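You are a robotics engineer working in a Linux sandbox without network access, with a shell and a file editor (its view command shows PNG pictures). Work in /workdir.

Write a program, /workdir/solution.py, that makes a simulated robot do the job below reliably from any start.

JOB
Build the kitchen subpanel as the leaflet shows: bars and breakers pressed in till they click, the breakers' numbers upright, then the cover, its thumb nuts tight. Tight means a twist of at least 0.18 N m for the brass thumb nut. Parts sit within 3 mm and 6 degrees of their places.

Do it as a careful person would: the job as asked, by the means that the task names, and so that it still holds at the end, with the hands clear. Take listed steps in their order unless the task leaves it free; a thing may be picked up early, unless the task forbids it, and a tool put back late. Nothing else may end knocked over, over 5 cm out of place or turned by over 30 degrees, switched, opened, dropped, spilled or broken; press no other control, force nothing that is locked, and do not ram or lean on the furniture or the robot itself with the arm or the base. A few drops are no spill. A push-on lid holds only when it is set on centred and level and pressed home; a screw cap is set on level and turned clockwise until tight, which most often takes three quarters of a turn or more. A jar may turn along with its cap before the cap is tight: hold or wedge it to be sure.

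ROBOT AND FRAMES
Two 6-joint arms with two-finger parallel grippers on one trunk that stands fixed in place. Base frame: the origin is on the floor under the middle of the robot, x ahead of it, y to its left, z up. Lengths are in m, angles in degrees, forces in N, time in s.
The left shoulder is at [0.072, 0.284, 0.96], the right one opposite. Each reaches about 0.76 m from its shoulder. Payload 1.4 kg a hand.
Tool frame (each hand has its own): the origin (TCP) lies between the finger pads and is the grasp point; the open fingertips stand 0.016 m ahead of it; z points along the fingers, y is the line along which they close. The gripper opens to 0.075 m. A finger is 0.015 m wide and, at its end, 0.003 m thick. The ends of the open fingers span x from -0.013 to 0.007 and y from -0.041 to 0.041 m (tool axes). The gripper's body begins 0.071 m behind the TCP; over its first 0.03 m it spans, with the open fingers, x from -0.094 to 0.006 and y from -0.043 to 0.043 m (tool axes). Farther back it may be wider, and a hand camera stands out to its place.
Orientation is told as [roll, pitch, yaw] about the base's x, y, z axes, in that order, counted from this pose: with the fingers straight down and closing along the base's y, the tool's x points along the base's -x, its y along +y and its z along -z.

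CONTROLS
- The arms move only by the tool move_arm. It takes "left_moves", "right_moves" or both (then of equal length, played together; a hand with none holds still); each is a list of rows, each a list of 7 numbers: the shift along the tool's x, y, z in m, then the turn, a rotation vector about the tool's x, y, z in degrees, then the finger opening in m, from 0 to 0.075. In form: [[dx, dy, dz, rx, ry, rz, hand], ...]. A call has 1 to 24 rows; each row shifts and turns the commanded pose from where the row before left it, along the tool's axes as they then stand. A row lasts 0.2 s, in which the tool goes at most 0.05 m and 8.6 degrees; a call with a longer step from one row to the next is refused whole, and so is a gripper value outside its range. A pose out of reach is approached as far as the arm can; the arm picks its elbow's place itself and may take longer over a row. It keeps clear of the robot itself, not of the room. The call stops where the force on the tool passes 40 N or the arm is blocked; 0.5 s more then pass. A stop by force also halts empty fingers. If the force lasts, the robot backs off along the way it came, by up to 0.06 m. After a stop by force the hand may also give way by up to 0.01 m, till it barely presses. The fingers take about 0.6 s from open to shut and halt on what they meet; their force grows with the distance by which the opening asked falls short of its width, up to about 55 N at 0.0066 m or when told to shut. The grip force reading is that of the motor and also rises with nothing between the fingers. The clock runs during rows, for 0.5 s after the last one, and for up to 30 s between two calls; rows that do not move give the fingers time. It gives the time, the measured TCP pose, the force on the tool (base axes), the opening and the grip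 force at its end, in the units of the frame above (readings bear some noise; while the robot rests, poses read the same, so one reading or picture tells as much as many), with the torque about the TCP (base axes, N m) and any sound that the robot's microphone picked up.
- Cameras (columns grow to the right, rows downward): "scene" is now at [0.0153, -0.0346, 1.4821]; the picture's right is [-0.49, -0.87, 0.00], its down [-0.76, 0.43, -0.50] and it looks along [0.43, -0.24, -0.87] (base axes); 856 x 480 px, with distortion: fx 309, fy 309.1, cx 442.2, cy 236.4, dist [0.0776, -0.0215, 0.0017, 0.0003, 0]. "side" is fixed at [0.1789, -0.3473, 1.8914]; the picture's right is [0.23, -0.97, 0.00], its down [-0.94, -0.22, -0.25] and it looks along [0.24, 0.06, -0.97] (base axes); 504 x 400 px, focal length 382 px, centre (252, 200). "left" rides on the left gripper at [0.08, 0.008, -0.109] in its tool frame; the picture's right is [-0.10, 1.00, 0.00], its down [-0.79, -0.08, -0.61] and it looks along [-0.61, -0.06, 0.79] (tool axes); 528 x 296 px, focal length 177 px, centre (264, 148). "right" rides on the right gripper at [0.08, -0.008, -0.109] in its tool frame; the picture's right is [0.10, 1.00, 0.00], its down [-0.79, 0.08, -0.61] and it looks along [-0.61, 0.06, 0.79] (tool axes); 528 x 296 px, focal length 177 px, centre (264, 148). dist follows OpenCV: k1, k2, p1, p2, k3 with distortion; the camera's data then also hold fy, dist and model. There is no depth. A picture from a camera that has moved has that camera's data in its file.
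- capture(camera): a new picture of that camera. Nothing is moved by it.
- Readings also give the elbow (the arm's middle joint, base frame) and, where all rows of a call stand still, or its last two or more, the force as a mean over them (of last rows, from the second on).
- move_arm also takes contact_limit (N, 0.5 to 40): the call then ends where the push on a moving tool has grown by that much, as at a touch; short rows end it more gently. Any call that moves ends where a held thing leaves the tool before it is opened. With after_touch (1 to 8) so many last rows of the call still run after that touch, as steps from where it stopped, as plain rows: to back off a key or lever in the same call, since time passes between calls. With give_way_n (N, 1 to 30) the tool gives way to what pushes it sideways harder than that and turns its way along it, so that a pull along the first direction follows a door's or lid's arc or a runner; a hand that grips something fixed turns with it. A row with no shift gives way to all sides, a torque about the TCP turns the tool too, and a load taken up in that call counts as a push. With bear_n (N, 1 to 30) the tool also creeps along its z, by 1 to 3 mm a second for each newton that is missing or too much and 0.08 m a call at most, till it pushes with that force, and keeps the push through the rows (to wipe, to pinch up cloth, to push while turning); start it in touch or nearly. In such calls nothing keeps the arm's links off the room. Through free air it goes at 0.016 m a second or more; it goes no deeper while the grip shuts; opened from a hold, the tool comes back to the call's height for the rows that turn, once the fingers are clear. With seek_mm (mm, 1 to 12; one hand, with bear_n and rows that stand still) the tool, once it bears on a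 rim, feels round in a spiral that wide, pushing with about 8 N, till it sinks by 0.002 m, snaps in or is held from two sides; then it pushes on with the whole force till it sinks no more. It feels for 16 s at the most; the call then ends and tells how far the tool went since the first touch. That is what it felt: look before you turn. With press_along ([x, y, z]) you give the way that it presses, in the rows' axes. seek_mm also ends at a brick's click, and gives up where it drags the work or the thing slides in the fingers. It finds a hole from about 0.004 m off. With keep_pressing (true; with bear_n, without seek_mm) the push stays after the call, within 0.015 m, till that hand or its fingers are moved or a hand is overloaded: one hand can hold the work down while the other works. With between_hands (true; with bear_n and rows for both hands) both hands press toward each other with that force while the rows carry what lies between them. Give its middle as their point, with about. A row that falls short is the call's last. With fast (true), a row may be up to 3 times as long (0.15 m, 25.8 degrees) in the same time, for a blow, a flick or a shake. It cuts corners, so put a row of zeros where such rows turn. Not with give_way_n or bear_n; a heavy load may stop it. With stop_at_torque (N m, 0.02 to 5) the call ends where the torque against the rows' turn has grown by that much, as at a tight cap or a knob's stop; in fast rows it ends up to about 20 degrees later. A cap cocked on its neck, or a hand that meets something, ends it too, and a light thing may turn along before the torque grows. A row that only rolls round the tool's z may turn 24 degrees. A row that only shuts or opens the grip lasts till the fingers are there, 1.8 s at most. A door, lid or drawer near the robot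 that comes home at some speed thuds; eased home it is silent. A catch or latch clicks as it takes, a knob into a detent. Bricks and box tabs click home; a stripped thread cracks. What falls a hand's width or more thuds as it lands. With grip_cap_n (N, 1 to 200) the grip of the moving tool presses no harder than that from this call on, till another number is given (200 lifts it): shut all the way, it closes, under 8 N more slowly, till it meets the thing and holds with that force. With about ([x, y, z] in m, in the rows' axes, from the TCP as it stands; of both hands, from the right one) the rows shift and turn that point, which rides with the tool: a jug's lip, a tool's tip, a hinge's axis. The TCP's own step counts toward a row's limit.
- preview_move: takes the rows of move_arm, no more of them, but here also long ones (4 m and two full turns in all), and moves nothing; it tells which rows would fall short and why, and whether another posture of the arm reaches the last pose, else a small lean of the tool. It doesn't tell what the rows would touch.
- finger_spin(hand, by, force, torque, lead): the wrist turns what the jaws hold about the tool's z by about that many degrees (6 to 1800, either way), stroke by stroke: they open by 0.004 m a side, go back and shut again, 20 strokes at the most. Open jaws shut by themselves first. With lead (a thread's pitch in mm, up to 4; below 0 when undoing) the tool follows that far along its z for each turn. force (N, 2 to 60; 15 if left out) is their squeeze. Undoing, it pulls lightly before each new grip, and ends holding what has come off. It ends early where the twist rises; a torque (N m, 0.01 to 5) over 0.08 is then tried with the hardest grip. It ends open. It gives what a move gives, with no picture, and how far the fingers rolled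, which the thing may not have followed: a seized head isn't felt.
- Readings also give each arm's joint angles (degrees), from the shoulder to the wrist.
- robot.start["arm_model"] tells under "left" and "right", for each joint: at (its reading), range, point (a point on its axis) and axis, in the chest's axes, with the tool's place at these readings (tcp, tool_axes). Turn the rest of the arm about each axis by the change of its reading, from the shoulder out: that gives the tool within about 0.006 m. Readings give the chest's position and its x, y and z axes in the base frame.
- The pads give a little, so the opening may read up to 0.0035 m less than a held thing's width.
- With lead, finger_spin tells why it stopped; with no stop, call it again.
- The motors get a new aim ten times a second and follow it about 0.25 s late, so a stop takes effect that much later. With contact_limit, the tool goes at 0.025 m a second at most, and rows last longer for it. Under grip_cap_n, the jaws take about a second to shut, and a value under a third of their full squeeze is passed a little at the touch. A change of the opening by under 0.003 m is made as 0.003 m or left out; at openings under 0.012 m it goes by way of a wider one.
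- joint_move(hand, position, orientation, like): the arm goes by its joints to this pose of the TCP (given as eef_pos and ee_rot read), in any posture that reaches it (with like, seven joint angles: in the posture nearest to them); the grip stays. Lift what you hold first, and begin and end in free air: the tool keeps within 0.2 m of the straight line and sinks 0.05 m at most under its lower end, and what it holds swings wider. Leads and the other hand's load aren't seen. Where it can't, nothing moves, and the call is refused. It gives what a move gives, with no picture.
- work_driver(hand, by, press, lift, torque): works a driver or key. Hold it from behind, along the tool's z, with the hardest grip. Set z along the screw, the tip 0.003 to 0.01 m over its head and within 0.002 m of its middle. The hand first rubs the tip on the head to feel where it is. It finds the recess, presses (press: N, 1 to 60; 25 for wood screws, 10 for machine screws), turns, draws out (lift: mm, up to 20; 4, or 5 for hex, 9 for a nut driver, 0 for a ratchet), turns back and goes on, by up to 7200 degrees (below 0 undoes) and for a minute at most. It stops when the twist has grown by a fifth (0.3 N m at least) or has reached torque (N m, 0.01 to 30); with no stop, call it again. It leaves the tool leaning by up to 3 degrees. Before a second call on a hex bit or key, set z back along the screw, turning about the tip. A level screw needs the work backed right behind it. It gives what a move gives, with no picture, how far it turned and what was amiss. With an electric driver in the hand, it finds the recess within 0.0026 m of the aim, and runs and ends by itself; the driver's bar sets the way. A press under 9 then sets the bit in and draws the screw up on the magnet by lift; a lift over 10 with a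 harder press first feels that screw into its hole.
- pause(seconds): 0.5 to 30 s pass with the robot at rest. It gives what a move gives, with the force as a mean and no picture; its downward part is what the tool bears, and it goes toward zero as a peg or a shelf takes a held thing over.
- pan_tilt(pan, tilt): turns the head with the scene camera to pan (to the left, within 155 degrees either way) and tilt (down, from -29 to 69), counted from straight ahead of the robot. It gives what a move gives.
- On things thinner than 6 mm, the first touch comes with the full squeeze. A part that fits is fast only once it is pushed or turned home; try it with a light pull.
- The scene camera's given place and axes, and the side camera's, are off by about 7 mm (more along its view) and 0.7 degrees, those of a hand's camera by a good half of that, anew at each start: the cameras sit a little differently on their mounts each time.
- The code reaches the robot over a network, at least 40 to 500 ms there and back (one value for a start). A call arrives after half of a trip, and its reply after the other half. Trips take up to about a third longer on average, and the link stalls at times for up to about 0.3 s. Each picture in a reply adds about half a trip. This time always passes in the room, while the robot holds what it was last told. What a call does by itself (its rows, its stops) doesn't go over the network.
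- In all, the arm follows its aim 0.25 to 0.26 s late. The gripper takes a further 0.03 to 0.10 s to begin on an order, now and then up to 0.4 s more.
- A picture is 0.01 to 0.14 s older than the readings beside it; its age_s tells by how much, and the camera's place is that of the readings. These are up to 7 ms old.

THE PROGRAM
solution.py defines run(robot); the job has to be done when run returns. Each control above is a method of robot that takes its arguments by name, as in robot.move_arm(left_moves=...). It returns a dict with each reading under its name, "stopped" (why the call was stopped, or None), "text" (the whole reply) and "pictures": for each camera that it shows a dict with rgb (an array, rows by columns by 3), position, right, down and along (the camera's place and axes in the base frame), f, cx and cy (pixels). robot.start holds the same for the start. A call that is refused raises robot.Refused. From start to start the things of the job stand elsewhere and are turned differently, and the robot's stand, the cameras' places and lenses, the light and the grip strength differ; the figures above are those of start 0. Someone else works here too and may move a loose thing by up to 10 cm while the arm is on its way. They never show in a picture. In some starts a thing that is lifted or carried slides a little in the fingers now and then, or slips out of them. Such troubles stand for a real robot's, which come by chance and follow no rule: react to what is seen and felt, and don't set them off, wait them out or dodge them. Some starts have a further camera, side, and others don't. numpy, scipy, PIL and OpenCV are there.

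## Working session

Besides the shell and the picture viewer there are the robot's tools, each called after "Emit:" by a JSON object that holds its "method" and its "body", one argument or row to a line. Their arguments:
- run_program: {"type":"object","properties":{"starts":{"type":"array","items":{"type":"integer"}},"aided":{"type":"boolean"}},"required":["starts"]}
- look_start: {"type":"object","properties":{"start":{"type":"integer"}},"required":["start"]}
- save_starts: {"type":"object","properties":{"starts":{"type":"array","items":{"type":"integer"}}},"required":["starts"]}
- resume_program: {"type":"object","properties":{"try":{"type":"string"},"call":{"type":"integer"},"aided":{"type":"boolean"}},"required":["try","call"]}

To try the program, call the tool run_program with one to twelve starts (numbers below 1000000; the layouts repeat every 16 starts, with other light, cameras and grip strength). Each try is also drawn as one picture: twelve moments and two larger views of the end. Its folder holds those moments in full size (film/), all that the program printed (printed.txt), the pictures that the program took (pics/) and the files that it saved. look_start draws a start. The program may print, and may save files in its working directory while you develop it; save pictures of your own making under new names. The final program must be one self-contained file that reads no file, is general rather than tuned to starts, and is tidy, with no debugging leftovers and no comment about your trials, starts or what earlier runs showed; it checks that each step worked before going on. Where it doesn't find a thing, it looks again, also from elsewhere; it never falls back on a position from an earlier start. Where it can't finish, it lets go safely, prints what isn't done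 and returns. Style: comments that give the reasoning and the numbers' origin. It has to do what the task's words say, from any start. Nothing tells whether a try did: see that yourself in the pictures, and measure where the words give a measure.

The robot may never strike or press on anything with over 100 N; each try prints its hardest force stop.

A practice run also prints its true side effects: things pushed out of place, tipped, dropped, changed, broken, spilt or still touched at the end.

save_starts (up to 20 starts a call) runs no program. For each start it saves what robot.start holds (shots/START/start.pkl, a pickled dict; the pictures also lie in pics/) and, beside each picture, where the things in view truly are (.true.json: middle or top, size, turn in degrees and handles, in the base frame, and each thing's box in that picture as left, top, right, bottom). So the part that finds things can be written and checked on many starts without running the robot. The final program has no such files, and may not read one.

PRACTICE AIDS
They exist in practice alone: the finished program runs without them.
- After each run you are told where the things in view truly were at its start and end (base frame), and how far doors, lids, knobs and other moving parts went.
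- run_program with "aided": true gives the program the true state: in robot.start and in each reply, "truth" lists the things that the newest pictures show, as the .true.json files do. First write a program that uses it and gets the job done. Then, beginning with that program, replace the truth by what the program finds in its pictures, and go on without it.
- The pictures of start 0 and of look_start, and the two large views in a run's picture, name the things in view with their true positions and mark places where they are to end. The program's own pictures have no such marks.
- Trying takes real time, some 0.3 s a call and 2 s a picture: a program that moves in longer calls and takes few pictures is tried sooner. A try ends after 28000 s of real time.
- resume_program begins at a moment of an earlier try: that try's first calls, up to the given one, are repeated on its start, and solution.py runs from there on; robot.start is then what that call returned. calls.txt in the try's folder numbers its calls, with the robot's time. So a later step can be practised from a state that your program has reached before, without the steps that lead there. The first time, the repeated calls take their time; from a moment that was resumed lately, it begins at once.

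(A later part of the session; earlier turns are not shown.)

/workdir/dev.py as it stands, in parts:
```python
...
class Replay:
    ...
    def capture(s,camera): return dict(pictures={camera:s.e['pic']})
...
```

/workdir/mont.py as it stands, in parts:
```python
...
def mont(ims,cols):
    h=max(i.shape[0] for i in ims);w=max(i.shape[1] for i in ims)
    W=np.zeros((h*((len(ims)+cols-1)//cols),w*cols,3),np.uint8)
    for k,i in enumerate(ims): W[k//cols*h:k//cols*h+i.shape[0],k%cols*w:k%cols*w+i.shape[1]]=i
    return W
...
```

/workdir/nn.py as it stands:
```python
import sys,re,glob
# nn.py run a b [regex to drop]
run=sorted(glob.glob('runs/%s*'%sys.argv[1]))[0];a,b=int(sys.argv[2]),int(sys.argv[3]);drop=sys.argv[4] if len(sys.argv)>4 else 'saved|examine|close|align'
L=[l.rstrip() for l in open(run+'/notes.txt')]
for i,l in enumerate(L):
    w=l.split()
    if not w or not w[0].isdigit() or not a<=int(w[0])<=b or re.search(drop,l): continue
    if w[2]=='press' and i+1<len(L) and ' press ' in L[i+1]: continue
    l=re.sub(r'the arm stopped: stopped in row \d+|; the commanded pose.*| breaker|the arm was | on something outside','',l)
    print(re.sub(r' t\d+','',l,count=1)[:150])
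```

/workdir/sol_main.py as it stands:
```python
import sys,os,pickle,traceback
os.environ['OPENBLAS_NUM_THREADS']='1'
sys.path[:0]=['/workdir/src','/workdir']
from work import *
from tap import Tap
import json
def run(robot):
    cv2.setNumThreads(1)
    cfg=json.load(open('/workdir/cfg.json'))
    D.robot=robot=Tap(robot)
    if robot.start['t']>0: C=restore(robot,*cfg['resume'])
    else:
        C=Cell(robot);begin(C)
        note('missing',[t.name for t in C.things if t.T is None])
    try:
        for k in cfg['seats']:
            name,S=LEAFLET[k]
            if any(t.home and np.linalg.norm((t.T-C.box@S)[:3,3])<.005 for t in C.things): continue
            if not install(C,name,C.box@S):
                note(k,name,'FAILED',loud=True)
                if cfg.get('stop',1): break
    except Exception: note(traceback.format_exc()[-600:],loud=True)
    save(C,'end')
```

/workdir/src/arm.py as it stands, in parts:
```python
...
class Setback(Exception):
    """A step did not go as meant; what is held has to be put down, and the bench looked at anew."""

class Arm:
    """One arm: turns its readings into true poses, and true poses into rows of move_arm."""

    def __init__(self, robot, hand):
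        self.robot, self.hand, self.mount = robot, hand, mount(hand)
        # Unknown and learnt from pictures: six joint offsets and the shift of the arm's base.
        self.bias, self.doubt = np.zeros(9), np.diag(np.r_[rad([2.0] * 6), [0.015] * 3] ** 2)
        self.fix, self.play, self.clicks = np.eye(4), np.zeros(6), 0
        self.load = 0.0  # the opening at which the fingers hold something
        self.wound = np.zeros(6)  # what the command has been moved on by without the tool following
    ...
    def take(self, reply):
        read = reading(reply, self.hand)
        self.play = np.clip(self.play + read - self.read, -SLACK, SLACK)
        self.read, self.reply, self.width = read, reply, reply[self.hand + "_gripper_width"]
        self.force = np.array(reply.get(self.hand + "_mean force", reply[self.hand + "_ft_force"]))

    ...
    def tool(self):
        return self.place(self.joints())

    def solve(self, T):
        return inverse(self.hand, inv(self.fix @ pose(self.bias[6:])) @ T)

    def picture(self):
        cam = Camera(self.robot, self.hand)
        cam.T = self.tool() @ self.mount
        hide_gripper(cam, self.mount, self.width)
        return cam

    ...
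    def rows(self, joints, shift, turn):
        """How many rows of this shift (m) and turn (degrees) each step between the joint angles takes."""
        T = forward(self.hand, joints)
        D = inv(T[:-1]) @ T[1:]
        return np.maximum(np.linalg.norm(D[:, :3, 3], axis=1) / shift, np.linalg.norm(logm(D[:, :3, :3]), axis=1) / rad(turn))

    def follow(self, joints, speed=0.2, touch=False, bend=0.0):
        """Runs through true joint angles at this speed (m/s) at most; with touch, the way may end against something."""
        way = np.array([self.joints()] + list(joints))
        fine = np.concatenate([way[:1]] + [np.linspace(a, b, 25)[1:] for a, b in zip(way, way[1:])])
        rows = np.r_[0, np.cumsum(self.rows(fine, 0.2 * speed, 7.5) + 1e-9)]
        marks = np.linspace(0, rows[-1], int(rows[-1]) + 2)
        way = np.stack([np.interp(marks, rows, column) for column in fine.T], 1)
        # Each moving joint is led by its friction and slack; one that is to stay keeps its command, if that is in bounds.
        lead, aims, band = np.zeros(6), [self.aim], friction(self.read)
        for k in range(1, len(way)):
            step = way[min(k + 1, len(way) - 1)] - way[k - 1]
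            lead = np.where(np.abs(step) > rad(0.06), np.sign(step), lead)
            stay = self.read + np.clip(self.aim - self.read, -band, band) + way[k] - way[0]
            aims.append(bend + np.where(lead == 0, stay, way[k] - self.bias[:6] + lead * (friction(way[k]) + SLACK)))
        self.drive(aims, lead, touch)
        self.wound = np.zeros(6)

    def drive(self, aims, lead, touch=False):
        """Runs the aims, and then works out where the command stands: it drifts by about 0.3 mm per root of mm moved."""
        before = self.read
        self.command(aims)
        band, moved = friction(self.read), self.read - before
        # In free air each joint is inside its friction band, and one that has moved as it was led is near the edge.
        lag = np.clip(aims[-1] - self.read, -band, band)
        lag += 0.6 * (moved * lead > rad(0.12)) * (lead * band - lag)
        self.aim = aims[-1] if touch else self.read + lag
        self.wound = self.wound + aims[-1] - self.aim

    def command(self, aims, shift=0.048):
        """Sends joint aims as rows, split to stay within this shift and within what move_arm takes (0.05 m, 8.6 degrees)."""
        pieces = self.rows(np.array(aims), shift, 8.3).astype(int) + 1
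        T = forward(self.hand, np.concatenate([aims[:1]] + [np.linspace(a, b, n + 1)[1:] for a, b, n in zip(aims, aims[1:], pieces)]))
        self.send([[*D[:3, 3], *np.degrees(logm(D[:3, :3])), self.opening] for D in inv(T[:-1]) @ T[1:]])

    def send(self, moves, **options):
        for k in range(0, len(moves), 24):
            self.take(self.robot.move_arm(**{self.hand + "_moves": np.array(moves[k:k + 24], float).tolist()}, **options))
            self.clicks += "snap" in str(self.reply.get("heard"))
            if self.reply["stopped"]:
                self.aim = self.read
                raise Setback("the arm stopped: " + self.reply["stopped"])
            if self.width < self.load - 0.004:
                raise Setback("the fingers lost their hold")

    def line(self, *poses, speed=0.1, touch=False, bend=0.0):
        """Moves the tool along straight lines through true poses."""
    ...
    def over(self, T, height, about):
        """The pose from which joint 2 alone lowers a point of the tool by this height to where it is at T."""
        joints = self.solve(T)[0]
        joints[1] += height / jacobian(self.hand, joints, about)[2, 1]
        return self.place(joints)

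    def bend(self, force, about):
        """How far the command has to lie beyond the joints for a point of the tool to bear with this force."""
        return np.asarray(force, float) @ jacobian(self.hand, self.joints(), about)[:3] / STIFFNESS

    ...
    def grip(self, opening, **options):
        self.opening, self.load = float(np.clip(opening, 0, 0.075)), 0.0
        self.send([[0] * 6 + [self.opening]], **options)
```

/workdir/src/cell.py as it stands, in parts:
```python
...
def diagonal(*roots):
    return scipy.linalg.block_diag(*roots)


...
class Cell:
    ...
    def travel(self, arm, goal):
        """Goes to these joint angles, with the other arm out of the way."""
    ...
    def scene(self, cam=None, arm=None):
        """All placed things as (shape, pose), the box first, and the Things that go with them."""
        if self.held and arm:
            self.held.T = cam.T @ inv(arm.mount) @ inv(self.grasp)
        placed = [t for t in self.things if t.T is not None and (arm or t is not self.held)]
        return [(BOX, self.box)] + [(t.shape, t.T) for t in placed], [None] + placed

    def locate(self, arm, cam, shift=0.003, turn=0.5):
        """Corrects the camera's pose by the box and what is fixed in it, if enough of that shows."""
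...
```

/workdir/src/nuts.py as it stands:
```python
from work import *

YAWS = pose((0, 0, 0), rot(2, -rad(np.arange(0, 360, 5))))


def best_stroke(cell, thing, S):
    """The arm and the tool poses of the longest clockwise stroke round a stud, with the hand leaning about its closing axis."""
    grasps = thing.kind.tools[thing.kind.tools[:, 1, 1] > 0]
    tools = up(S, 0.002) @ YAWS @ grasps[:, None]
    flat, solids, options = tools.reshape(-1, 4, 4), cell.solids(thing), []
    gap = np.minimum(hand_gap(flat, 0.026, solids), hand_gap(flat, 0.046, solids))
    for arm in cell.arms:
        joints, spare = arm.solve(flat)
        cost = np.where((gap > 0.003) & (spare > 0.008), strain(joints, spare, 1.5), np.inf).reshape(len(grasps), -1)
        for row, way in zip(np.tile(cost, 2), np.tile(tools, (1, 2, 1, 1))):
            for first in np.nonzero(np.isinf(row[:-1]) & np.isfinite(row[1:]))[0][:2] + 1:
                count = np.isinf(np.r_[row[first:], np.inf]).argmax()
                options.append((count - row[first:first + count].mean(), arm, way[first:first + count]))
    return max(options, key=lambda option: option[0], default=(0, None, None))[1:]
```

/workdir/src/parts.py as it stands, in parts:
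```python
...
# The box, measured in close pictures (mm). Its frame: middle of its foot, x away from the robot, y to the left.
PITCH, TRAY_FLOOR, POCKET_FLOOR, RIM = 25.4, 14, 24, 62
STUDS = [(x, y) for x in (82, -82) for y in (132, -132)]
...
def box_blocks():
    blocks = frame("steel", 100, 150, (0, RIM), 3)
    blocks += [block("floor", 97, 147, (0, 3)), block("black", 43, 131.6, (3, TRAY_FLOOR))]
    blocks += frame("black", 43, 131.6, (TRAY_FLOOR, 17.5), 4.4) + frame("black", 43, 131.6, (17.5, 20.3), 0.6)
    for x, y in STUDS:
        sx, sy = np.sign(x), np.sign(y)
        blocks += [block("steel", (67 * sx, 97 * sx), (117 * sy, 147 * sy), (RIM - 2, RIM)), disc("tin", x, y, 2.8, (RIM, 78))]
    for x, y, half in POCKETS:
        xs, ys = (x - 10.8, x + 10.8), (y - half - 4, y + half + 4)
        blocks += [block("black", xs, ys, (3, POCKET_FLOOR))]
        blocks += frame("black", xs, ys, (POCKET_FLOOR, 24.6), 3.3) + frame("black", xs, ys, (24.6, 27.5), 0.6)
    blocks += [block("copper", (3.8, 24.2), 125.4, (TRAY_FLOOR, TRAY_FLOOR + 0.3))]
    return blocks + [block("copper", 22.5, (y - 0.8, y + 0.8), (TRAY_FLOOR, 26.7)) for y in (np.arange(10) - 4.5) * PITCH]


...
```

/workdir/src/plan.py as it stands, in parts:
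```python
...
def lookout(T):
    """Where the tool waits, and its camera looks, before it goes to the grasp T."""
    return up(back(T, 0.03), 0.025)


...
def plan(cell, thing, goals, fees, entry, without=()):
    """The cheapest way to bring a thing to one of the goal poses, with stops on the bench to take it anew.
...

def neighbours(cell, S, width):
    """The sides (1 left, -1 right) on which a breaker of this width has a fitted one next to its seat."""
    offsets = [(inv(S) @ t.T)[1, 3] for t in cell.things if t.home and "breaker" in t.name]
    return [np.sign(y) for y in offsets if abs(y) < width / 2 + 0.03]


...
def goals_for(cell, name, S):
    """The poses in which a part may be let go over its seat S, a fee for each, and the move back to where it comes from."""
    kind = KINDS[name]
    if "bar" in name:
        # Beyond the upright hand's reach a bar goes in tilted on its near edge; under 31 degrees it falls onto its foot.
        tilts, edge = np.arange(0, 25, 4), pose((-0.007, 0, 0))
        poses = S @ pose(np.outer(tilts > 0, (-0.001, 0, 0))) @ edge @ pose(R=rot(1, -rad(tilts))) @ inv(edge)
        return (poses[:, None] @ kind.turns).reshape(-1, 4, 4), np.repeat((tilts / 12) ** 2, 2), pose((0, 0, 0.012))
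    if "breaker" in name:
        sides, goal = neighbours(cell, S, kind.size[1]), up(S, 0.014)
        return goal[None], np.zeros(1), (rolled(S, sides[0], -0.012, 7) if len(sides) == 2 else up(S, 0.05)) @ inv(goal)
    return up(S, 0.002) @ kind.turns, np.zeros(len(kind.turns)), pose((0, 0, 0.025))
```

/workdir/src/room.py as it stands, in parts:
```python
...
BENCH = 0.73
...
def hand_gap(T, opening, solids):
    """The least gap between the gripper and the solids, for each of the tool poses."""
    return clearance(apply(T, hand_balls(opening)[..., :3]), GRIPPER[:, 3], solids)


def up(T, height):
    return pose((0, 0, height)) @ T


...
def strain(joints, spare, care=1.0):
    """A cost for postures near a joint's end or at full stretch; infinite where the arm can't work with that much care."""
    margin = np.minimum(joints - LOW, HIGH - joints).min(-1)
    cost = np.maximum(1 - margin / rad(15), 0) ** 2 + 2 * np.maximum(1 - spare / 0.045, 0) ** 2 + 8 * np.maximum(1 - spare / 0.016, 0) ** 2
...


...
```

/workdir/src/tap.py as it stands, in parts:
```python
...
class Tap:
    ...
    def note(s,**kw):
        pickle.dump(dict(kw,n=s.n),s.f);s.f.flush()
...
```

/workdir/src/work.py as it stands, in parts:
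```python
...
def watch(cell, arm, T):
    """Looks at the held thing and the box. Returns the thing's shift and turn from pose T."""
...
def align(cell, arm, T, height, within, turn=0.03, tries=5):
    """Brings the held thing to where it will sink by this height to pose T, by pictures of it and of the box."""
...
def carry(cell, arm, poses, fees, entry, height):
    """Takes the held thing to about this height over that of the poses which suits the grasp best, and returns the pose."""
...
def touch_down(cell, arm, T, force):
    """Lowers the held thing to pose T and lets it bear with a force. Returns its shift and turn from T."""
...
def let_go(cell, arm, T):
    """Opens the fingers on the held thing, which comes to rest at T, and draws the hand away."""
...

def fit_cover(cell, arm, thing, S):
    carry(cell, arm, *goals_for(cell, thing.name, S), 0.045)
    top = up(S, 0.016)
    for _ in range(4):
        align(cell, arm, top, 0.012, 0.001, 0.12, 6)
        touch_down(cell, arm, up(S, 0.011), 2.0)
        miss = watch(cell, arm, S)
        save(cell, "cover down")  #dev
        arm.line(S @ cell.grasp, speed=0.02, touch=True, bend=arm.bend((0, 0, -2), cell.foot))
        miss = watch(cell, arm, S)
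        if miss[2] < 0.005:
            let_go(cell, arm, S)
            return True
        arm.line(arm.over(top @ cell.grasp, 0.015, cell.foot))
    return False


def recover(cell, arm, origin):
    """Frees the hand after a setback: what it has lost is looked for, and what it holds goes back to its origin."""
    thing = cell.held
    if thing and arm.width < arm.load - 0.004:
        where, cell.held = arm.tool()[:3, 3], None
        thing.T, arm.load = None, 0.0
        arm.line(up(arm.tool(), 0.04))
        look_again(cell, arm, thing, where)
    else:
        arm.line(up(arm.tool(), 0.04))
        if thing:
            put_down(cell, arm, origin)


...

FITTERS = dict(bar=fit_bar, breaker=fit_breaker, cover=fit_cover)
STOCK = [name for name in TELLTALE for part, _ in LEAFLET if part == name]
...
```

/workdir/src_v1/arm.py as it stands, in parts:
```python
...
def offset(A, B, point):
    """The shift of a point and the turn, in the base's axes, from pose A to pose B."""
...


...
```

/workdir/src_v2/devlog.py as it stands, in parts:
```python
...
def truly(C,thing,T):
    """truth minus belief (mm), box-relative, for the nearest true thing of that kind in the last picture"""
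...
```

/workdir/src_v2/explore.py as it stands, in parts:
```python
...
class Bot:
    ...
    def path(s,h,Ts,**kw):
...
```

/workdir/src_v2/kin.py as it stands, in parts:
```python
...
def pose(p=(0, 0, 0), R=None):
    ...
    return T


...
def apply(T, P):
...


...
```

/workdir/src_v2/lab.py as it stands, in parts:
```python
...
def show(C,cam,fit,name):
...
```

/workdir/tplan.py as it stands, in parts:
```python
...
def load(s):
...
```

```bash
cd /workdir && python - <<'E'
s=open('src/arm.py').read()
s=s.replace('''    def send(self, moves, **options):
        for k in range(0, len(moves), 24):
            self.take(self.robot.move_arm(**{self.hand + "_moves": np.array(moves[k:k + 24], float).tolist()}, **options))
            self.clicks += "snap" in str(self.reply.get("heard"))
            if self.reply["stopped"]:
                self.aim = self.read
                raise Setback("the arm stopped: " + self.reply["stopped"])''','''    def send(self, moves, **options):
        for k in range(0, len(moves), 24):
            self.take(self.robot.move_arm(**{self.hand + "_moves": np.array(moves[k:k + 24], float).tolist()}, **options))
            self.clicks += "snap" in str(self.reply.get("heard"))
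            if self.reply["stopped"]:
                self.aim = self.read
                raise Stopped(self.reply["stopped"])''')
s=s.replace('''class Arm:
''','''class Stopped(Setback):
    """The robot ended a move early."""


class Arm:
''')
s=s.replace('''def follow(self, joints, speed=0.2, touch=False, bend=0.0):
        """Runs through true joint angles at this speed (m/s) at most; with touch, the way may end against something."""''','''def follow(self, joints, speed=0.2, touch=False, bend=0.0, turning=37, **options):
        """Runs through true joint angles at this speed (m/s) and turning (degrees/s) at most.

        With touch, the way may end against something."""''')
s=s.replace("self.rows(fine, 0.2 * speed, 7.5)","self.rows(fine, 0.2 * speed, 0.2 * turning)")
s=s.replace("        self.drive(aims, lead, touch)\n        self.wound","        self.drive(aims, lead, touch, **options)\n        self.wound")
s=s.replace("def drive(self, aims, lead, touch=False):","def drive(self, aims, lead, touch=False, **options):").replace("        self.command(aims)\n","        self.command(aims, **options)\n")
s=s.replace("def command(self, aims, shift=0.048):","def command(self, aims, shift=0.048, **options):").replace("for D in inv(T[:-1]) @ T[1:]])","for D in inv(T[:-1]) @ T[1:]], **options)")
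open('src/arm.py','w').write(s)
s=open('src/plan.py').read()
s=s.replace('''    return up(S, 0.002) @ kind.turns, np.zeros(len(kind.turns)), pose((0, 0, 0.025))''','''    return up(S, 0.002 if name == "cover" else THREAD) @ kind.turns, np.zeros(len(kind.turns)), pose((0, 0, 0.025))''')
s=s.replace('''def neighbours(''','''# A nut drops down its stud till it is six turns of 1 mm from the cover.
THREAD, TURNS = 0.0056, 6


def neighbours(''')
open('src/plan.py','w').write(s)
s=open('src/work.py').read()
a=s.index('def fit_cover');b=s.index('def recover')
s=s[:a]+'''def slide_on(cell, arm, end, depth, turn):
    """Sets the held thing on its studs and lets it down them, by this depth, to the pose end."""
    top, angles = up(end, depth), np.arange(0, 4.1 * np.pi, np.pi / 6)
    for _ in range(4):
        align(cell, arm, top, 0.01, 0.001, turn, 5)
        note("aligned", mmd(offset(top, arm.tool() @ inv(cell.grasp))))  #dev
        for radius in (0, 0.002, 0.004):
            if radius:
                # It rests on a stud's tip: it feels round under a light push, till the hole comes by.
                spiral = np.c_[np.cos(angles), np.sin(angles), 0 * angles] * np.linspace(radius - 0.002, radius, len(angles))[:, None]
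                arm.line(*pose(spiral) @ up(top, -0.003) @ cell.grasp, speed=0.012, touch=True, bend=arm.bend((0, 0, -1), cell.foot))
                note("spiral", radius, mmd(offset(top, arm.tool() @ inv(cell.grasp))))  #dev
            elif touch_down(cell, arm, up(top, -0.004), 1.0)[2] > 0.0045:
                continue
            if offset(top, arm.tool() @ inv(cell.grasp))[2] < -0.0015:
                arm.line(end @ cell.grasp, speed=0.02, touch=True, bend=arm.bend((0, 0, -1), cell.foot))
                if watch(cell, arm, end)[2] < 0.0045:
                    return
        arm.line(up(arm.tool(), 0.008), arm.over(top @ cell.grasp, 0.015, cell.foot), speed=0.04)
        watch(cell, arm, top)
    raise Setback("it doesn't find its studs")


def fit_cover(cell, arm, thing, S):
    carry(cell, arm, *goals_for(cell, thing.name, S), 0.045)
    slide_on(cell, arm, S, STUD_TIP / 1000 - RIM / 1000, 0.12)
    let_go(cell, arm, S)
    return True


def best_stroke(cell, thing, S):
    """The arm and the tool poses of the longest clockwise stroke round a stud, the hand leaning about its closing axis."""
    grasps = thing.kind.tools[thing.kind.tools[:, 1, 1] > 0]
    tools = up(S, 0.002) @ pose(R=rot(2, -rad(np.arange(0, 360, 5)))) @ grasps[:, None]
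    flat, solids, options = tools.reshape(-1, 4, 4), cell.solids(thing), []
    gap = np.minimum(hand_gap(flat, 0.026, solids), hand_gap(flat, 0.044, solids))
    for arm in cell.arms:
        joints, spare = arm.solve(flat)
        cost = np.where((gap > 0.003) & (spare > 0.008), strain(joints, spare, 1.5), np.inf).reshape(len(grasps), -1)
        for row, way in zip(np.tile(cost, 2), np.tile(tools, (1, 2, 1, 1))):
            for first in np.nonzero(np.isinf(row[:-1]) & np.isfinite(row[1:]))[0][:2] + 1:
                count = np.isinf(np.r_[row[first:], np.inf]).argmax()
                options.append((count - row[first:first + count].mean(), arm, way[first:first + count]))
    return max(options, key=lambda option: option[0], default=(0, None, None))[1:]


def nut_height(cell, arm, thing, way):
    """Goes to look at a nut from the start of its stroke. Returns how far it stands over the cover, and how well it shows."""
    S = thing.T
    cell.travel(arm, arm.solve(lookout(way[0]))[0])
    cam = arm.picture()
    cell.locate(arm, cam)
    shapes, things = cell.scene(cam, arm)
    k = things.index(thing)
    fit = Fit(cam, shapes, [k], [k], diagonal(np.zeros((6, 0)), np.diag([0.0003, 0.0003, 0.005, 0.005, 0.005, 0])), BENCH)
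    note("nut height", fmt(fit.x[6:9] * 1e3), "%.2f" % fit.share[k], cell.last_locate[0], "%.2f" % cell.last_locate[1], truly(cell, thing, S))  #dev
    show(cell, cam, [fit.things[k][1]], thing)  #dev
    return fit.x[8], fit.share[k]


def stroke(arm, way, squeeze, twist, turning):
    """Grips a nut and turns it along the way till the twist grows by so much. Returns the degrees turned, and whether it did."""
    arm.grip(0, grip_cap_n=squeeze)
    if not 0.021 < arm.width < 0.028:
        raise Setback("no nut between the fingers")
    start, tight = arm.tool(), False
    try:
        arm.follow(arm.solve(way[1:])[0], touch=True, turning=turning, stop_at_torque=twist)
    except Stopped as stop:
        tight = "torque" in str(stop)
        if not tight:
            raise
    finally:
        note("stroke", squeeze, tight, "w %.1f f %.0f" % (arm.width * 1e3, arm.reply[arm.hand + "_gripper_force"]), "tz %.2f" % arm.reply[arm.hand + "_torque"][2], fmt(six(inv(way[-1]) @ arm.tool())), arm.reply.get("heard"))  #dev
        k = np.linalg.norm(way - arm.tool(), axis=(1, 2)).argmin()
        arm.grip(0.044, grip_cap_n=200)
    arm.follow(arm.solve(way[k::-1])[0])
    return 5 * k, tight


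def tighten(cell, thing, S):
    """Runs a nut down its stud and tightens it. Returns whether it is tight on the cover."""
    arm, way = best_stroke(cell, thing, S)
    if arm is None:
        return False
    arm.grip(0.044)
    thing.T = S
    height, share = nut_height(cell, arm, thing, way)
    arm.line(up(way[0], 0.025), up(way[0], THREAD), speed=0.06)
    turned, firm, done = 0, False, False
    while not done and turned < 360 * (TURNS + 3):
        here = up(way, THREAD * max(1 - turned / 360 / TURNS, 0))
        # Squeezed with 25 N the pads slip at about 0.35 N m, which spares the thread when the nut comes home at speed.
        # Then the full grip and a slow turn have to meet 0.3 N m at once: well over the 0.18 asked for.
        by, tight = stroke(arm, here[:6], 200, 0.3, 8) if firm else stroke(arm, here, 25, 0.2, 37)
        turned, done, firm = turned + by, firm and tight, tight
        note("turned", turned, *([t["yaw"] for t in (D.robot.capture(camera="scene"), D.robot.truth or [])[1] if "nut" in t["name"] and np.linalg.norm(np.array(t["centre"]) - S[:3, 3]) < 0.03] if tight and os.path.exists("/workdir/yaw") else []))  #dev
    arm.line(up(arm.tool(), 0.025))
    height, share = nut_height(cell, arm, thing, way)
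    return done and height < 0.0025


def fit_nut(cell, arm, thing, S):
    end = carry(cell, arm, *goals_for(cell, thing.name, S), 0.03)
    slide_on(cell, arm, end, (STUD_TIP - RIM - 2) / 1000 - THREAD, 0.03)
    let_go(cell, arm, end)
    return tighten(cell, thing, S)


'''+s[b:]
s=s.replace("cover=fit_cover)","cover=fit_cover, nut=fit_nut)")
open('src/work.py','w').write(s)
s=open('src/parts.py').read()
s=s.replace("PITCH, TRAY_FLOOR, POCKET_FLOOR, RIM = 25.4, 14, 24, 62","PITCH, TRAY_FLOOR, POCKET_FLOOR, RIM, STUD_TIP = 25.4, 14, 24, 62, 78").replace("(RIM, 78)","(RIM, STUD_TIP)")
open('src/parts.py','w').write(s)
s=open('src/room.py').read()
s=s.replace("(RIM, 78)","(RIM, STUD_TIP)")
open('src/room.py','w').write(s)
E
rm src/nuts.py; touch yaw; cp sol_main.py solution.py; echo '{"seats":[13,14,15,16],"resume":["029_start1",67],"stop":0}' > cfg.json; cd src && python -c "import work"
```

```text
(no output)
```

Emit:
{"method": "resume_program", "body": {
  "try": "029_start1",
  "call": 67,
  "aided": true
}}

```text
start 1: the program ran to its end; ended at 1329 s after 478 calls; force stops 0; side effects: none; picture: runs/036_start1/film.png
truly, at the start (base frame, m): grey subpanel cover middle [0.517, 0.306, 0.74], turned 0.0 degrees; red breaker middle [0.501, -0.222, 0.742], turned 66.0 degrees; blue breaker middle [0.47, -0.399, 0.742], turned -66.0 degrees; white breaker middle [0.616, -0.375, 0.742], turned 147.0 degrees; wide green breaker middle [0.716, -0.079, 0.755], turned -20.0 degrees; red breaker middle [0.321, -0.164, 0.742], turned -18.0 degrees; red breaker middle [0.391, -0.27, 0.742], turned 93.0 degrees; blue breaker middle [0.38, -0.335, 0.764], turned -88.0 degrees; white breaker middle [0.355, -0.399, 0.742], turned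 -54.0 degrees; blue breaker middle [0.669, -0.238, 0.742], turned -77.0 degrees; short neutral bar middle [0.351, 0.073, 0.737], turned -62.0 degrees; short neutral bar middle [0.425, -0.002, 0.737], turned 92.0 degrees; long brass ground bar middle [0.416, 0.106, 0.737], turned 82.0 degrees; brass thumb nut middle [0.32, 0.188, 0.738], turned -46.0 degrees; brass thumb nut middle [0.379, -0.026, 0.738], turned 85.0 degrees; brass thumb nut middle [0.418, -0.167, 0.738], turned -94.0 degrees
truly, at the end (base frame, m): grey subpanel cover middle [0.551, 0.0, 0.802], turned -90.0 degrees; red breaker middle [0.501, -0.222, 0.742], turned 66.0 degrees; blue breaker middle [0.47, -0.399, 0.742], turned -66.0 degrees; white breaker middle [0.616, -0.375, 0.742], turned 147.0 degrees; wide green breaker middle [0.716, -0.079, 0.755], turned -20.0 degrees; red breaker middle [0.321, -0.164, 0.742], turned -18.0 degrees; red breaker middle [0.391, -0.27, 0.742], turned 93.0 degrees; blue breaker middle [0.38, -0.335, 0.764], turned -88.0 degrees; white breaker middle [0.355, -0.399, 0.742], turned -54.0 degrees; blue breaker middle [0.669, -0.238, 0.742], turned -77.0 degrees; short neutral bar middle [0.351, 0.073, 0.737], turned -62.0 degrees; short neutral bar middle [0.425, -0.002, 0.737], turned 92.0 degrees; long brass ground bar middle [0.416, 0.106, 0.737], turned 82.0 degrees; brass thumb nut middle [0.468, 0.132, 0.801], turned -120.0 degrees; brass thumb nut middle [0.632, 0.132, 0.801], turned 176.0 degrees; brass thumb nut middle [0.468, -0.132, 0.801], turned -111.0 degrees
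```

```bash
cd /workdir; python nn.py 036 0 9999 'saved|examine|close|stroke 25 False|turned \d+$'
```

```text
67 plan thumb nut 1.6 U[376 -16]-ly40/40-U
70 replan [0.6 -0.5 0.0 0.0 0.0 -5.1] 0.0
70 plan thumb nut 1.6 U[376 -16]-ly40/40-U
80 gripped [0.4 0.2 0.8 0.4 -1.0 0.1] w 24.9 of 26.0, open 46 [0 0 20]
81 carry to 0 0.0
83 watch [3.2 -6.1 26.6 -1.5 -1.3 0.1] held 0.89 [-1.2 -0.0 -0.9 -0.0 0.0 0.0]  371 0.37 T[1.0 -0.1 0.3]
88 watch [-1.1 0.8 -7.5 0.2 0.7 0.2] held 0.90 [-1.1 -0.0 -0.9 -0.0 0.0 0.0]  546 0.29 T[1.7 -0.0 -0.1]
93 watch [0.6 0.3 -0.5 0.1 0.9 -0.1] held 0.89 [-1.2 -0.0 -0.9 -0.0 0.1 0.0]  485 0.39 T[1.9 -0.5 -0.1]
93 aligned [3.1 -0.5 9.5 -0.2 0.0 -0.1]
97 down [-2.0 -0.0 -1.9 0.2 1.8 -0.7] [-2.3 -0.1 -3.9 -0.0 1.8 -0.8] [-1.7 -0.0 -4.2 -0.1 1.7 -0.7]
99 watch [-1.2 1.1 0.1 -0.1 0.4 -0.4] held 0.82 [-1.2 -0.0 -0.9 0.0 0.3 -0.0]  648 0.25 T[1.2 -1.1 -0.3]
104 nut height [-0.1 0.1 6.6] 0.76 163 0.39 T[0.0 0.0 5.5]
191 stroke 25 True w 24.4 f 22 tz -0.03 [2.3 -4.5 2.1 -13.0 0.2 -13.4] None
194 turned 2180 178.0
196 stroke 200 True w 24.4 f 58 tz 0.04 [-1.5 -3.3 0.0 -16.7 -0.8 -16.6] None
199 turned 2180 176.0
202 nut height [-0.1 0.2 1.2] 0.71 140 0.53 T[0.0 0.0 0.5]
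202 plan thumb nut 1.6 U[403 -90]-ry40/40-U
213 gripped [-0.8 3.4 1.2 -0.8 -1.9 0.3] w 24.6 of 26.0, open 46 [0 0 20]
214 carry to 0 0.0
216 watch [1.8 0.5 29.6 0.4 -1.7 0.2] held 0.89 [-0.2 -0.0 -0.2 -0.0 -0.2 0.0]  442 0.55 T[-215.5 -35.4 -98.8]
219 watch [-0.3 0.1 -1.1 0.0 -0.6 0.6] held 0.95 [-0.2 -0.0 -0.1 -0.1 -0.1 0.1]  602 0.38 T[-216.0 -35.8 -86.4]
219 aligned [2.2 0.9 8.9 0.4 -1.5 0.6]
222 down [-1.1 -0.3 -1.6 -0.3 -0.2 0.9] [-1.9 0.1 -3.3 -0.2 0.0 1.1] [-1.7 0.3 -2.8 -0.1 0.0 1.2]
224 watch [-1.3 -0.9 -0.2 -0.1 0.2 0.1] held 0.90 [-0.2 -0.0 -0.2 -0.1 -0.2 0.1]  785 0.36 T[-212.7 -34.1 -68.9]
229 nut height [-0.3 0.1 5.4] 0.74 1108 0.51 T[-214.0 -35.0 -63.5]
308 stroke 25 True w 24.9 f 21 tz -0.08 [2.4 -5.0 1.3 -9.2 0.5 -10.4] None
313 stroke 200 True w 24.4 f 57 tz 0.04 [1.9 -1.4 3.0 -11.2 -0.8 -11.2] None
319 nut height [-0.2 0.1 -0.6] 0.82 1109 0.50 T[-214.0 -35.0 -63.5]
319 plan thumb nut 1.5 U[314 200]-ly0/0-U
327 gripped [2.1 -1.3 0.4 0.0 0.3 0.2] w 24.6 of 26.0, open 46 [0 0 20]
328 carry to 4 0.0
330 watch [6.4 -8.0 27.3 -1.0 -4.1 0.0] held 0.80 [0.6 -0.0 0.2 -0.0 -1.0 -0.0]  1352 0.47 T[2.2 0.9 1.6]
335 watch [-1.0 -1.6 -5.4 1.9 -2.1 -0.2] held 0.82 [0.6 -0.0 0.2 -0.0 -1.1 0.0]  1319 0.60 T[2.4 1.3 3.8]
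340 watch [0.4 2.2 1.1 -0.5 -1.0 -0.9] held 0.80 [0.6 -0.0 0.2 -0.0 -0.9 -0.0]  1374 0.52 T[2.0 1.1 3.3]
345 watch [0.4 0.7 2.9 -1.3 -0.7 -0.5] held 0.81 [0.6 -0.0 0.2 -0.0 -1.0 -0.0]  1371 0.46 T[1.8 0.6 2.5]
350 watch [-0.6 0.1 3.0 -1.5 -0.2 -1.2] held 0.85 [0.6 -0.0 0.2 -0.0 -1.0 -0.0]  1360 0.44 T[1.8 1.2 1.4]
355 watch [0.6 -0.4 3.3 -1.7 -0.6 -0.7] held 0.83 [0.6 -0.0 0.2 -0.0 -1.0 -0.0]  1361 0.45 T[2.6 0.7 2.1]
355 aligned [3.7 -2.0 13.4 -2.3 -1.8 -0.7]
360 down [-2.1 0.8 0.8 -1.4 0.4 -1.0] [-2.3 0.7 0.5 -1.5 0.5 -1.0] [-2.4 0.3 0.8 -1.4 0.7 -1.0]
362 watch [-2.2 -1.2 -2.2 0.9 -0.4 -0.2] held 0.86 [0.7 0.0 0.2 0.0 -2.2 -0.0]  1264 0.56 T[2.3 1.3 2.0]
368 nut height [-0.4 0.1 2.1] 0.91 626 0.66 T[0.0 0.0 5.5]
425 stroke 25 True w 24.4 f 23 tz 0.02 [-3.7 0.3 -0.8 -0.2 0.1 -119.2] None
428 turned 2180 -119.0
430 stroke 200 True w 24.6 f 58 tz -0.03 [1.9 0.7 1.5 -0.3 -0.0 -23.7] None
433 turned 2180 -120.0
436 nut height [-0.4 0.1 -2.8] 0.92 606 0.58 T[0.0 0.0 -0.5]
436 plan thumb nut 1.5 U[416 -155]-ry0/0-U
440 replan [-19.0 -1.8 0.0 0.0 0.0 -5.5] 0.2775592791411748
440 plan thumb nut 1.5 U[413 -136]-ry5/5-U
448 plan thumb nut 1.5 U[401 -60]-ry0/0-U
455 gripped [1.3 -0.5 0.1 0.2 0.0 0.3] w 24.1 of 26.0, open 42 [0 0 20]
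456 carry to 6 0.0
458 watch [7.5 2.9 27.5 1.3 -3.7 -0.6] held 0.96 [-0.2 0.0 -0.3 0.0 -0.2 -0.0]  986 0.68 T[0.9 -2.7 2.4]
460 watch [0.2 0.2 -1.5 0.1 -0.9 -0.2] held 0.95 [-0.2 0.1 -0.3 0.0 -0.1 -0.0]  957 0.63 T[1.0 -2.7 2.9]
460 aligned [3.3 1.8 8.5 0.7 -2.1 -0.2]
464 down [-0.1 -0.4 1.0 -0.0 -0.7 -0.0] [-0.4 -0.4 0.8 -0.1 -0.6 -0.0] [-0.4 -0.4 1.1 -0.1 -0.6 -0.0]
466 watch [-0.2 -0.3 5.3 -0.2 -0.2 -0.1] held 0.96 [-0.2 0.0 -0.3 0.0 -0.2 -0.0]  898 0.68 T[1.2 -2.7 2.5]
467 spiral 0.002 [-0.5 -0.2 -2.9 -0.3 0.3 0.2]
469 watch [-0.2 -0.4 5.4 -0.4 0.3 0.1] held 0.96 [-0.2 0.0 -0.3 0.0 -0.3 -0.0]  901 0.68 T[1.1 -2.7 2.4]
470 spiral 0.004 [-1.0 1.0 -10.5 -0.2 0.9 -0.1]
472 watch [-1.0 1.1 -2.8 -0.8 -0.2 0.5] held 0.94 [0.0 -0.0 -0.3 -0.0 -1.5 0.0]  897 0.59 T[1.0 -1.2 2.6]
477 nut height [-0.2 -0.1 6.1] 0.79 1343 0.56 T[0.0 0.0 5.5]
534 stroke 25 True w 24.9 f 22 tz -0.05 [-1.1 -2.7 0.3 15.3 1.6 -170.7] None
537 turned 2180 -109.0
539 stroke 200 True w 24.4 f 59 tz 0.00 [0.3 1.1 1.8 1.9 -0.1 -24.4] None
542 turned 2180 -111.0
545 nut height [-0.2 -0.2 0.8] 0.89 1365 0.58 T[0.0 0.0 -0.5]
```

```bash
cd /workdir && rm -f yaw && cp -r src src_v3 && cat tplan.py && ls data shots && cat pl.py | head -40
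```

```text
import sys,time,os;os.environ['OPENBLAS_NUM_THREADS']='1';sys.path[:0]=['/workdir/src']
import dev,pickle
from work import *
def load(s):
    C=pickle.load(open(f'data/{s}.det','rb'))
    for a in C.arms: a.bias[:]=0;a.fix=np.eye(4)
    for t in C.things: t.mishaps=0.
    return C
if __name__=='__main__':
 lo,hi=map(int,sys.argv[1].split(':'))
 for s in map(int,sys.argv[2:]):
    C=load(s);t0=time.time();out=[];n=0
    for k,(name,S) in enumerate(LEAFLET[:hi]):
        S=C.box@S;G=goals_for(C,name,S)
        cand=[t for t in C.things if t.name==name and not t.home and t.T is not None]
        if not cand: continue
        t=cand[0]
        if k>=lo:
          res=[plan(C,t,*G) for t in cand];i=int(np.argmin([r[0] for r in res]));t=cand[i];c,steps=res[i]
          if steps is None:
            m=apply(inv(C.box)@t.T,t.kind.middle);far=min(np.linalg.norm(t.T[:2,3]-b[:2]) for b in BASE.values())
            free=plan(C,t,*G,[u for u in C.things if not u.home])[0]
            out.append('NONE %s %s at %s r%.2f free %.1f'%(name,restof(t.kind,t.T),fmt(m[:2]*1e3,0),far,free))
          else:
            n+=len(steps)
            if c-1.5*len(steps)>3.5 or len(steps)>3 or hi-lo==1: out.append('%s %.1f %s tilt%.0f'%(name,c,desc(t,steps),np.degrees(np.arccos(min(1,steps[-1][3][2,2])))))
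        t.T,t.home=S,True
    print(s,'%.0fs'%(time.time()-t0),n,out,flush=True)
data:
0.cell
0.det
1.cell
1.det
10.cell
10.det
11.cell
11.det
12.cell
12.det
13.cell
13.det
14.cell
14.det
2.cell
2.det
3.cell
3.det
4.cell
4.det
5.cell
5.det
6.cell
6.det
7.cell
7.det
8.cell
8.det
9.cell
9.det
held.pk

shots:
0
1
10
11
12
13
14
15
2
3
4
5
6
7
8
9
import numpy as np,cv2
def plot(panels,name='v/a.png',W=1300,H=170):
    out=[]
    for lines in panels:
        im=np.full((H,W,3),255,np.uint8);lo=min(np.min(l) for l in lines);hi=max(np.max(l) for l in lines)+1e-9
        for l,col in zip(lines,[(200,0,0),(0,0,220),(0,150,0),(0,0,0)]):
            p=np.c_[40+np.arange(len(l))*(W-50)/len(l),H-8-(np.array(l)-lo)/(hi-lo)*(H-16)].astype(np.int32)
            cv2.polylines(im,[p],False,col,1,cv2.LINE_AA)
            for u in p: cv2.circle(im,tuple(map(int,u)),2,col,-1)
        cv2.putText(im,'%.1f'%hi,(0,14),0,.4,(0,0,0));cv2.putText(im,'%.1f'%lo,(0,H-4),0,.4,(0,0,0));im[-1]=0;out.append(im)
    cv2.imwrite(name,np.vstack(out))
```

```bash
cd /workdir && (python tplan.py 0:17 0 1 2 3 4 5 6 7 > o1 2>&1 &) ; python tplan.py 0:17 8 9 10 11 12 13 14 > o2 2>&1; sleep 20; cat o1 o2 | sed 's/ breaker//g; s/ tilt0//g'
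```

```text
0 10s 21 ['NONE neutral bar S at [-2 170] r0.56 free 6.9', 'NONE neutral bar U at [-99 -49] r0.38 free inf', 'NONE blue S at [27 -389] r0.55 free inf', 'NONE cover U at [-24 325] r0.49 free inf', 'NONE thumb nut U at [145 -106] r0.62 free inf']
1 11s 30 ['ground bar 8.1 S[411 119]-lz20/70-E-lx30/60-U tilt8', 'NONE green S at [167 -78] r0.72 free inf']
2 8s 24 ['NONE red S at [113 -190] r0.60 free 5.4', 'NONE red S at [136 -307] r0.59 free 6.3']
3 9s 24 ['NONE neutral bar E at [198 -5] r0.72 free inf', 'NONE red S at [136 -309] r0.67 free 3.3', 'NONE blue S at [71 -428] r0.57 free inf', 'NONE cover U at [-95 333] r0.40 free inf']
4 7s 26 ['ground bar 6.8 S[426 -187]-rz20/70-E-rx40/52-U tilt16', 'NONE green S at [156 -204] r0.67 free inf']
5 11s 26 ['NONE red S at [185 -75] r0.73 free inf', 'NONE blue S at [166 -202] r0.63 free 5.2']
6 10s 26 ['ground bar 6.7 S[381 -162]-rz60/30-E-lx30/61-U tilt12', 'NONE blue S at [177 -295] r0.63 free inf', 'NONE white S at [147 -174] r0.64 free inf']
7 8s 23 ['NONE neutral bar S at [144 -181] r0.67 free inf', 'NONE red S at [-109 -430] r0.35 free 4.1', 'NONE white S at [145 -389] r0.64 free inf']
8 8s 26 ['ground bar 11.0 S[419 52]-rz50/40-E-rx70/31-U tilt24', 'NONE neutral bar S at [158 -62] r0.74 free inf', 'NONE red S at [32 -347] r0.57 free 4.5', 'NONE red S at [148 -379] r0.71 free 5.9', 'cover 10.1 U[590 248]-lx50/50-U']
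9 9s 32 ['NONE neutral bar S at [132 -48] r0.56 free inf']
10 8s 22 ['NONE green S at [169 -246] r0.64 free inf', 'NONE red S at [161 -114] r0.64 free inf', 'NONE red S at [111 -399] r0.60 free inf', 'NONE blue S at [-49 -281] r0.47 free 5.0']
11 8s 23 ['NONE ground bar S at [169 -129] r0.68 free inf', 'NONE red S at [60 -442] r0.60 free 3.8']
12 8s 28 ['ground bar 7.3 S[349 -24]-rz50/40-E-rx60/36-U tilt20']
13 9s 31 ['green 10.5 S[685 -65]-lz50/50-S-lx50/40-U-ly20/20-U', 'NONE white S at [100 -423] r0.55 free inf']
14 8s 35 ['ground bar 12.1 S[473 -68]-rz0/0-S-rz30/60-E-rx30/63-U tilt24']
```

```bash
cd /workdir && cat > top.py <<'E'
import sys;sys.path[:0]=['/workdir/src','/workdir']
from work import *
K=620
def px(P): P=np.atleast_2d(P);return np.c_[(0.46-P[:,1])*K,(0.80-P[:,0])*K].round().astype(np.int32)
CO=np.indices((2,2,2)).reshape(3,-1).T
def topview(C,label='',extra=()):
    im=np.full((int(.52*K),int(1.06*K),3),235,np.uint8)
    def blocks(bl,T,col=None,fill=True):
        for b in sorted(bl,key=lambda b:apply(T,b[0]+CO*(b[1]-b[0]))[:,2].max()):
            h=cv2.convexHull(px(apply(T,b[0]+CO*(b[1]-b[0]))))
            if fill: cv2.fillConvexPoly(im,h,col or tuple(COLOURS[b[2],0][::-1]))
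            else: cv2.polylines(im,[h],True,col,1)
    blocks(FURNISHINGS,C.box,(200,215,225));blocks(BOX_SOLID,C.box)
    for b in BASE.values():
        for r in (.5,.6,.7): cv2.circle(im,tuple(px(b)[0]),int(r*K),(170,170,170),1)
    for t in C.things:
        if t.T is not None and t is not C.held: blocks(t.kind.blocks,t.T);blocks(t.kind.blocks,t.T,(0,0,0),False)
    for t,T in extra: blocks(t.kind.blocks,T,(255,0,255),False)
    cv2.putText(im,label,(5,25),0,.8,(0,0,200),2);im[-1]=0;im[:,-1]=0
    return im
if __name__=='__main__':
    from tplan import load
    from mont import mont
    cv2.imwrite('v/a.png',mont([topview(load(s),s) for s in sys.argv[1:]],3))
E
python top.py 0 1 2 3 4 5 6 7 8 9 10 11
```

```text
(no output)
```

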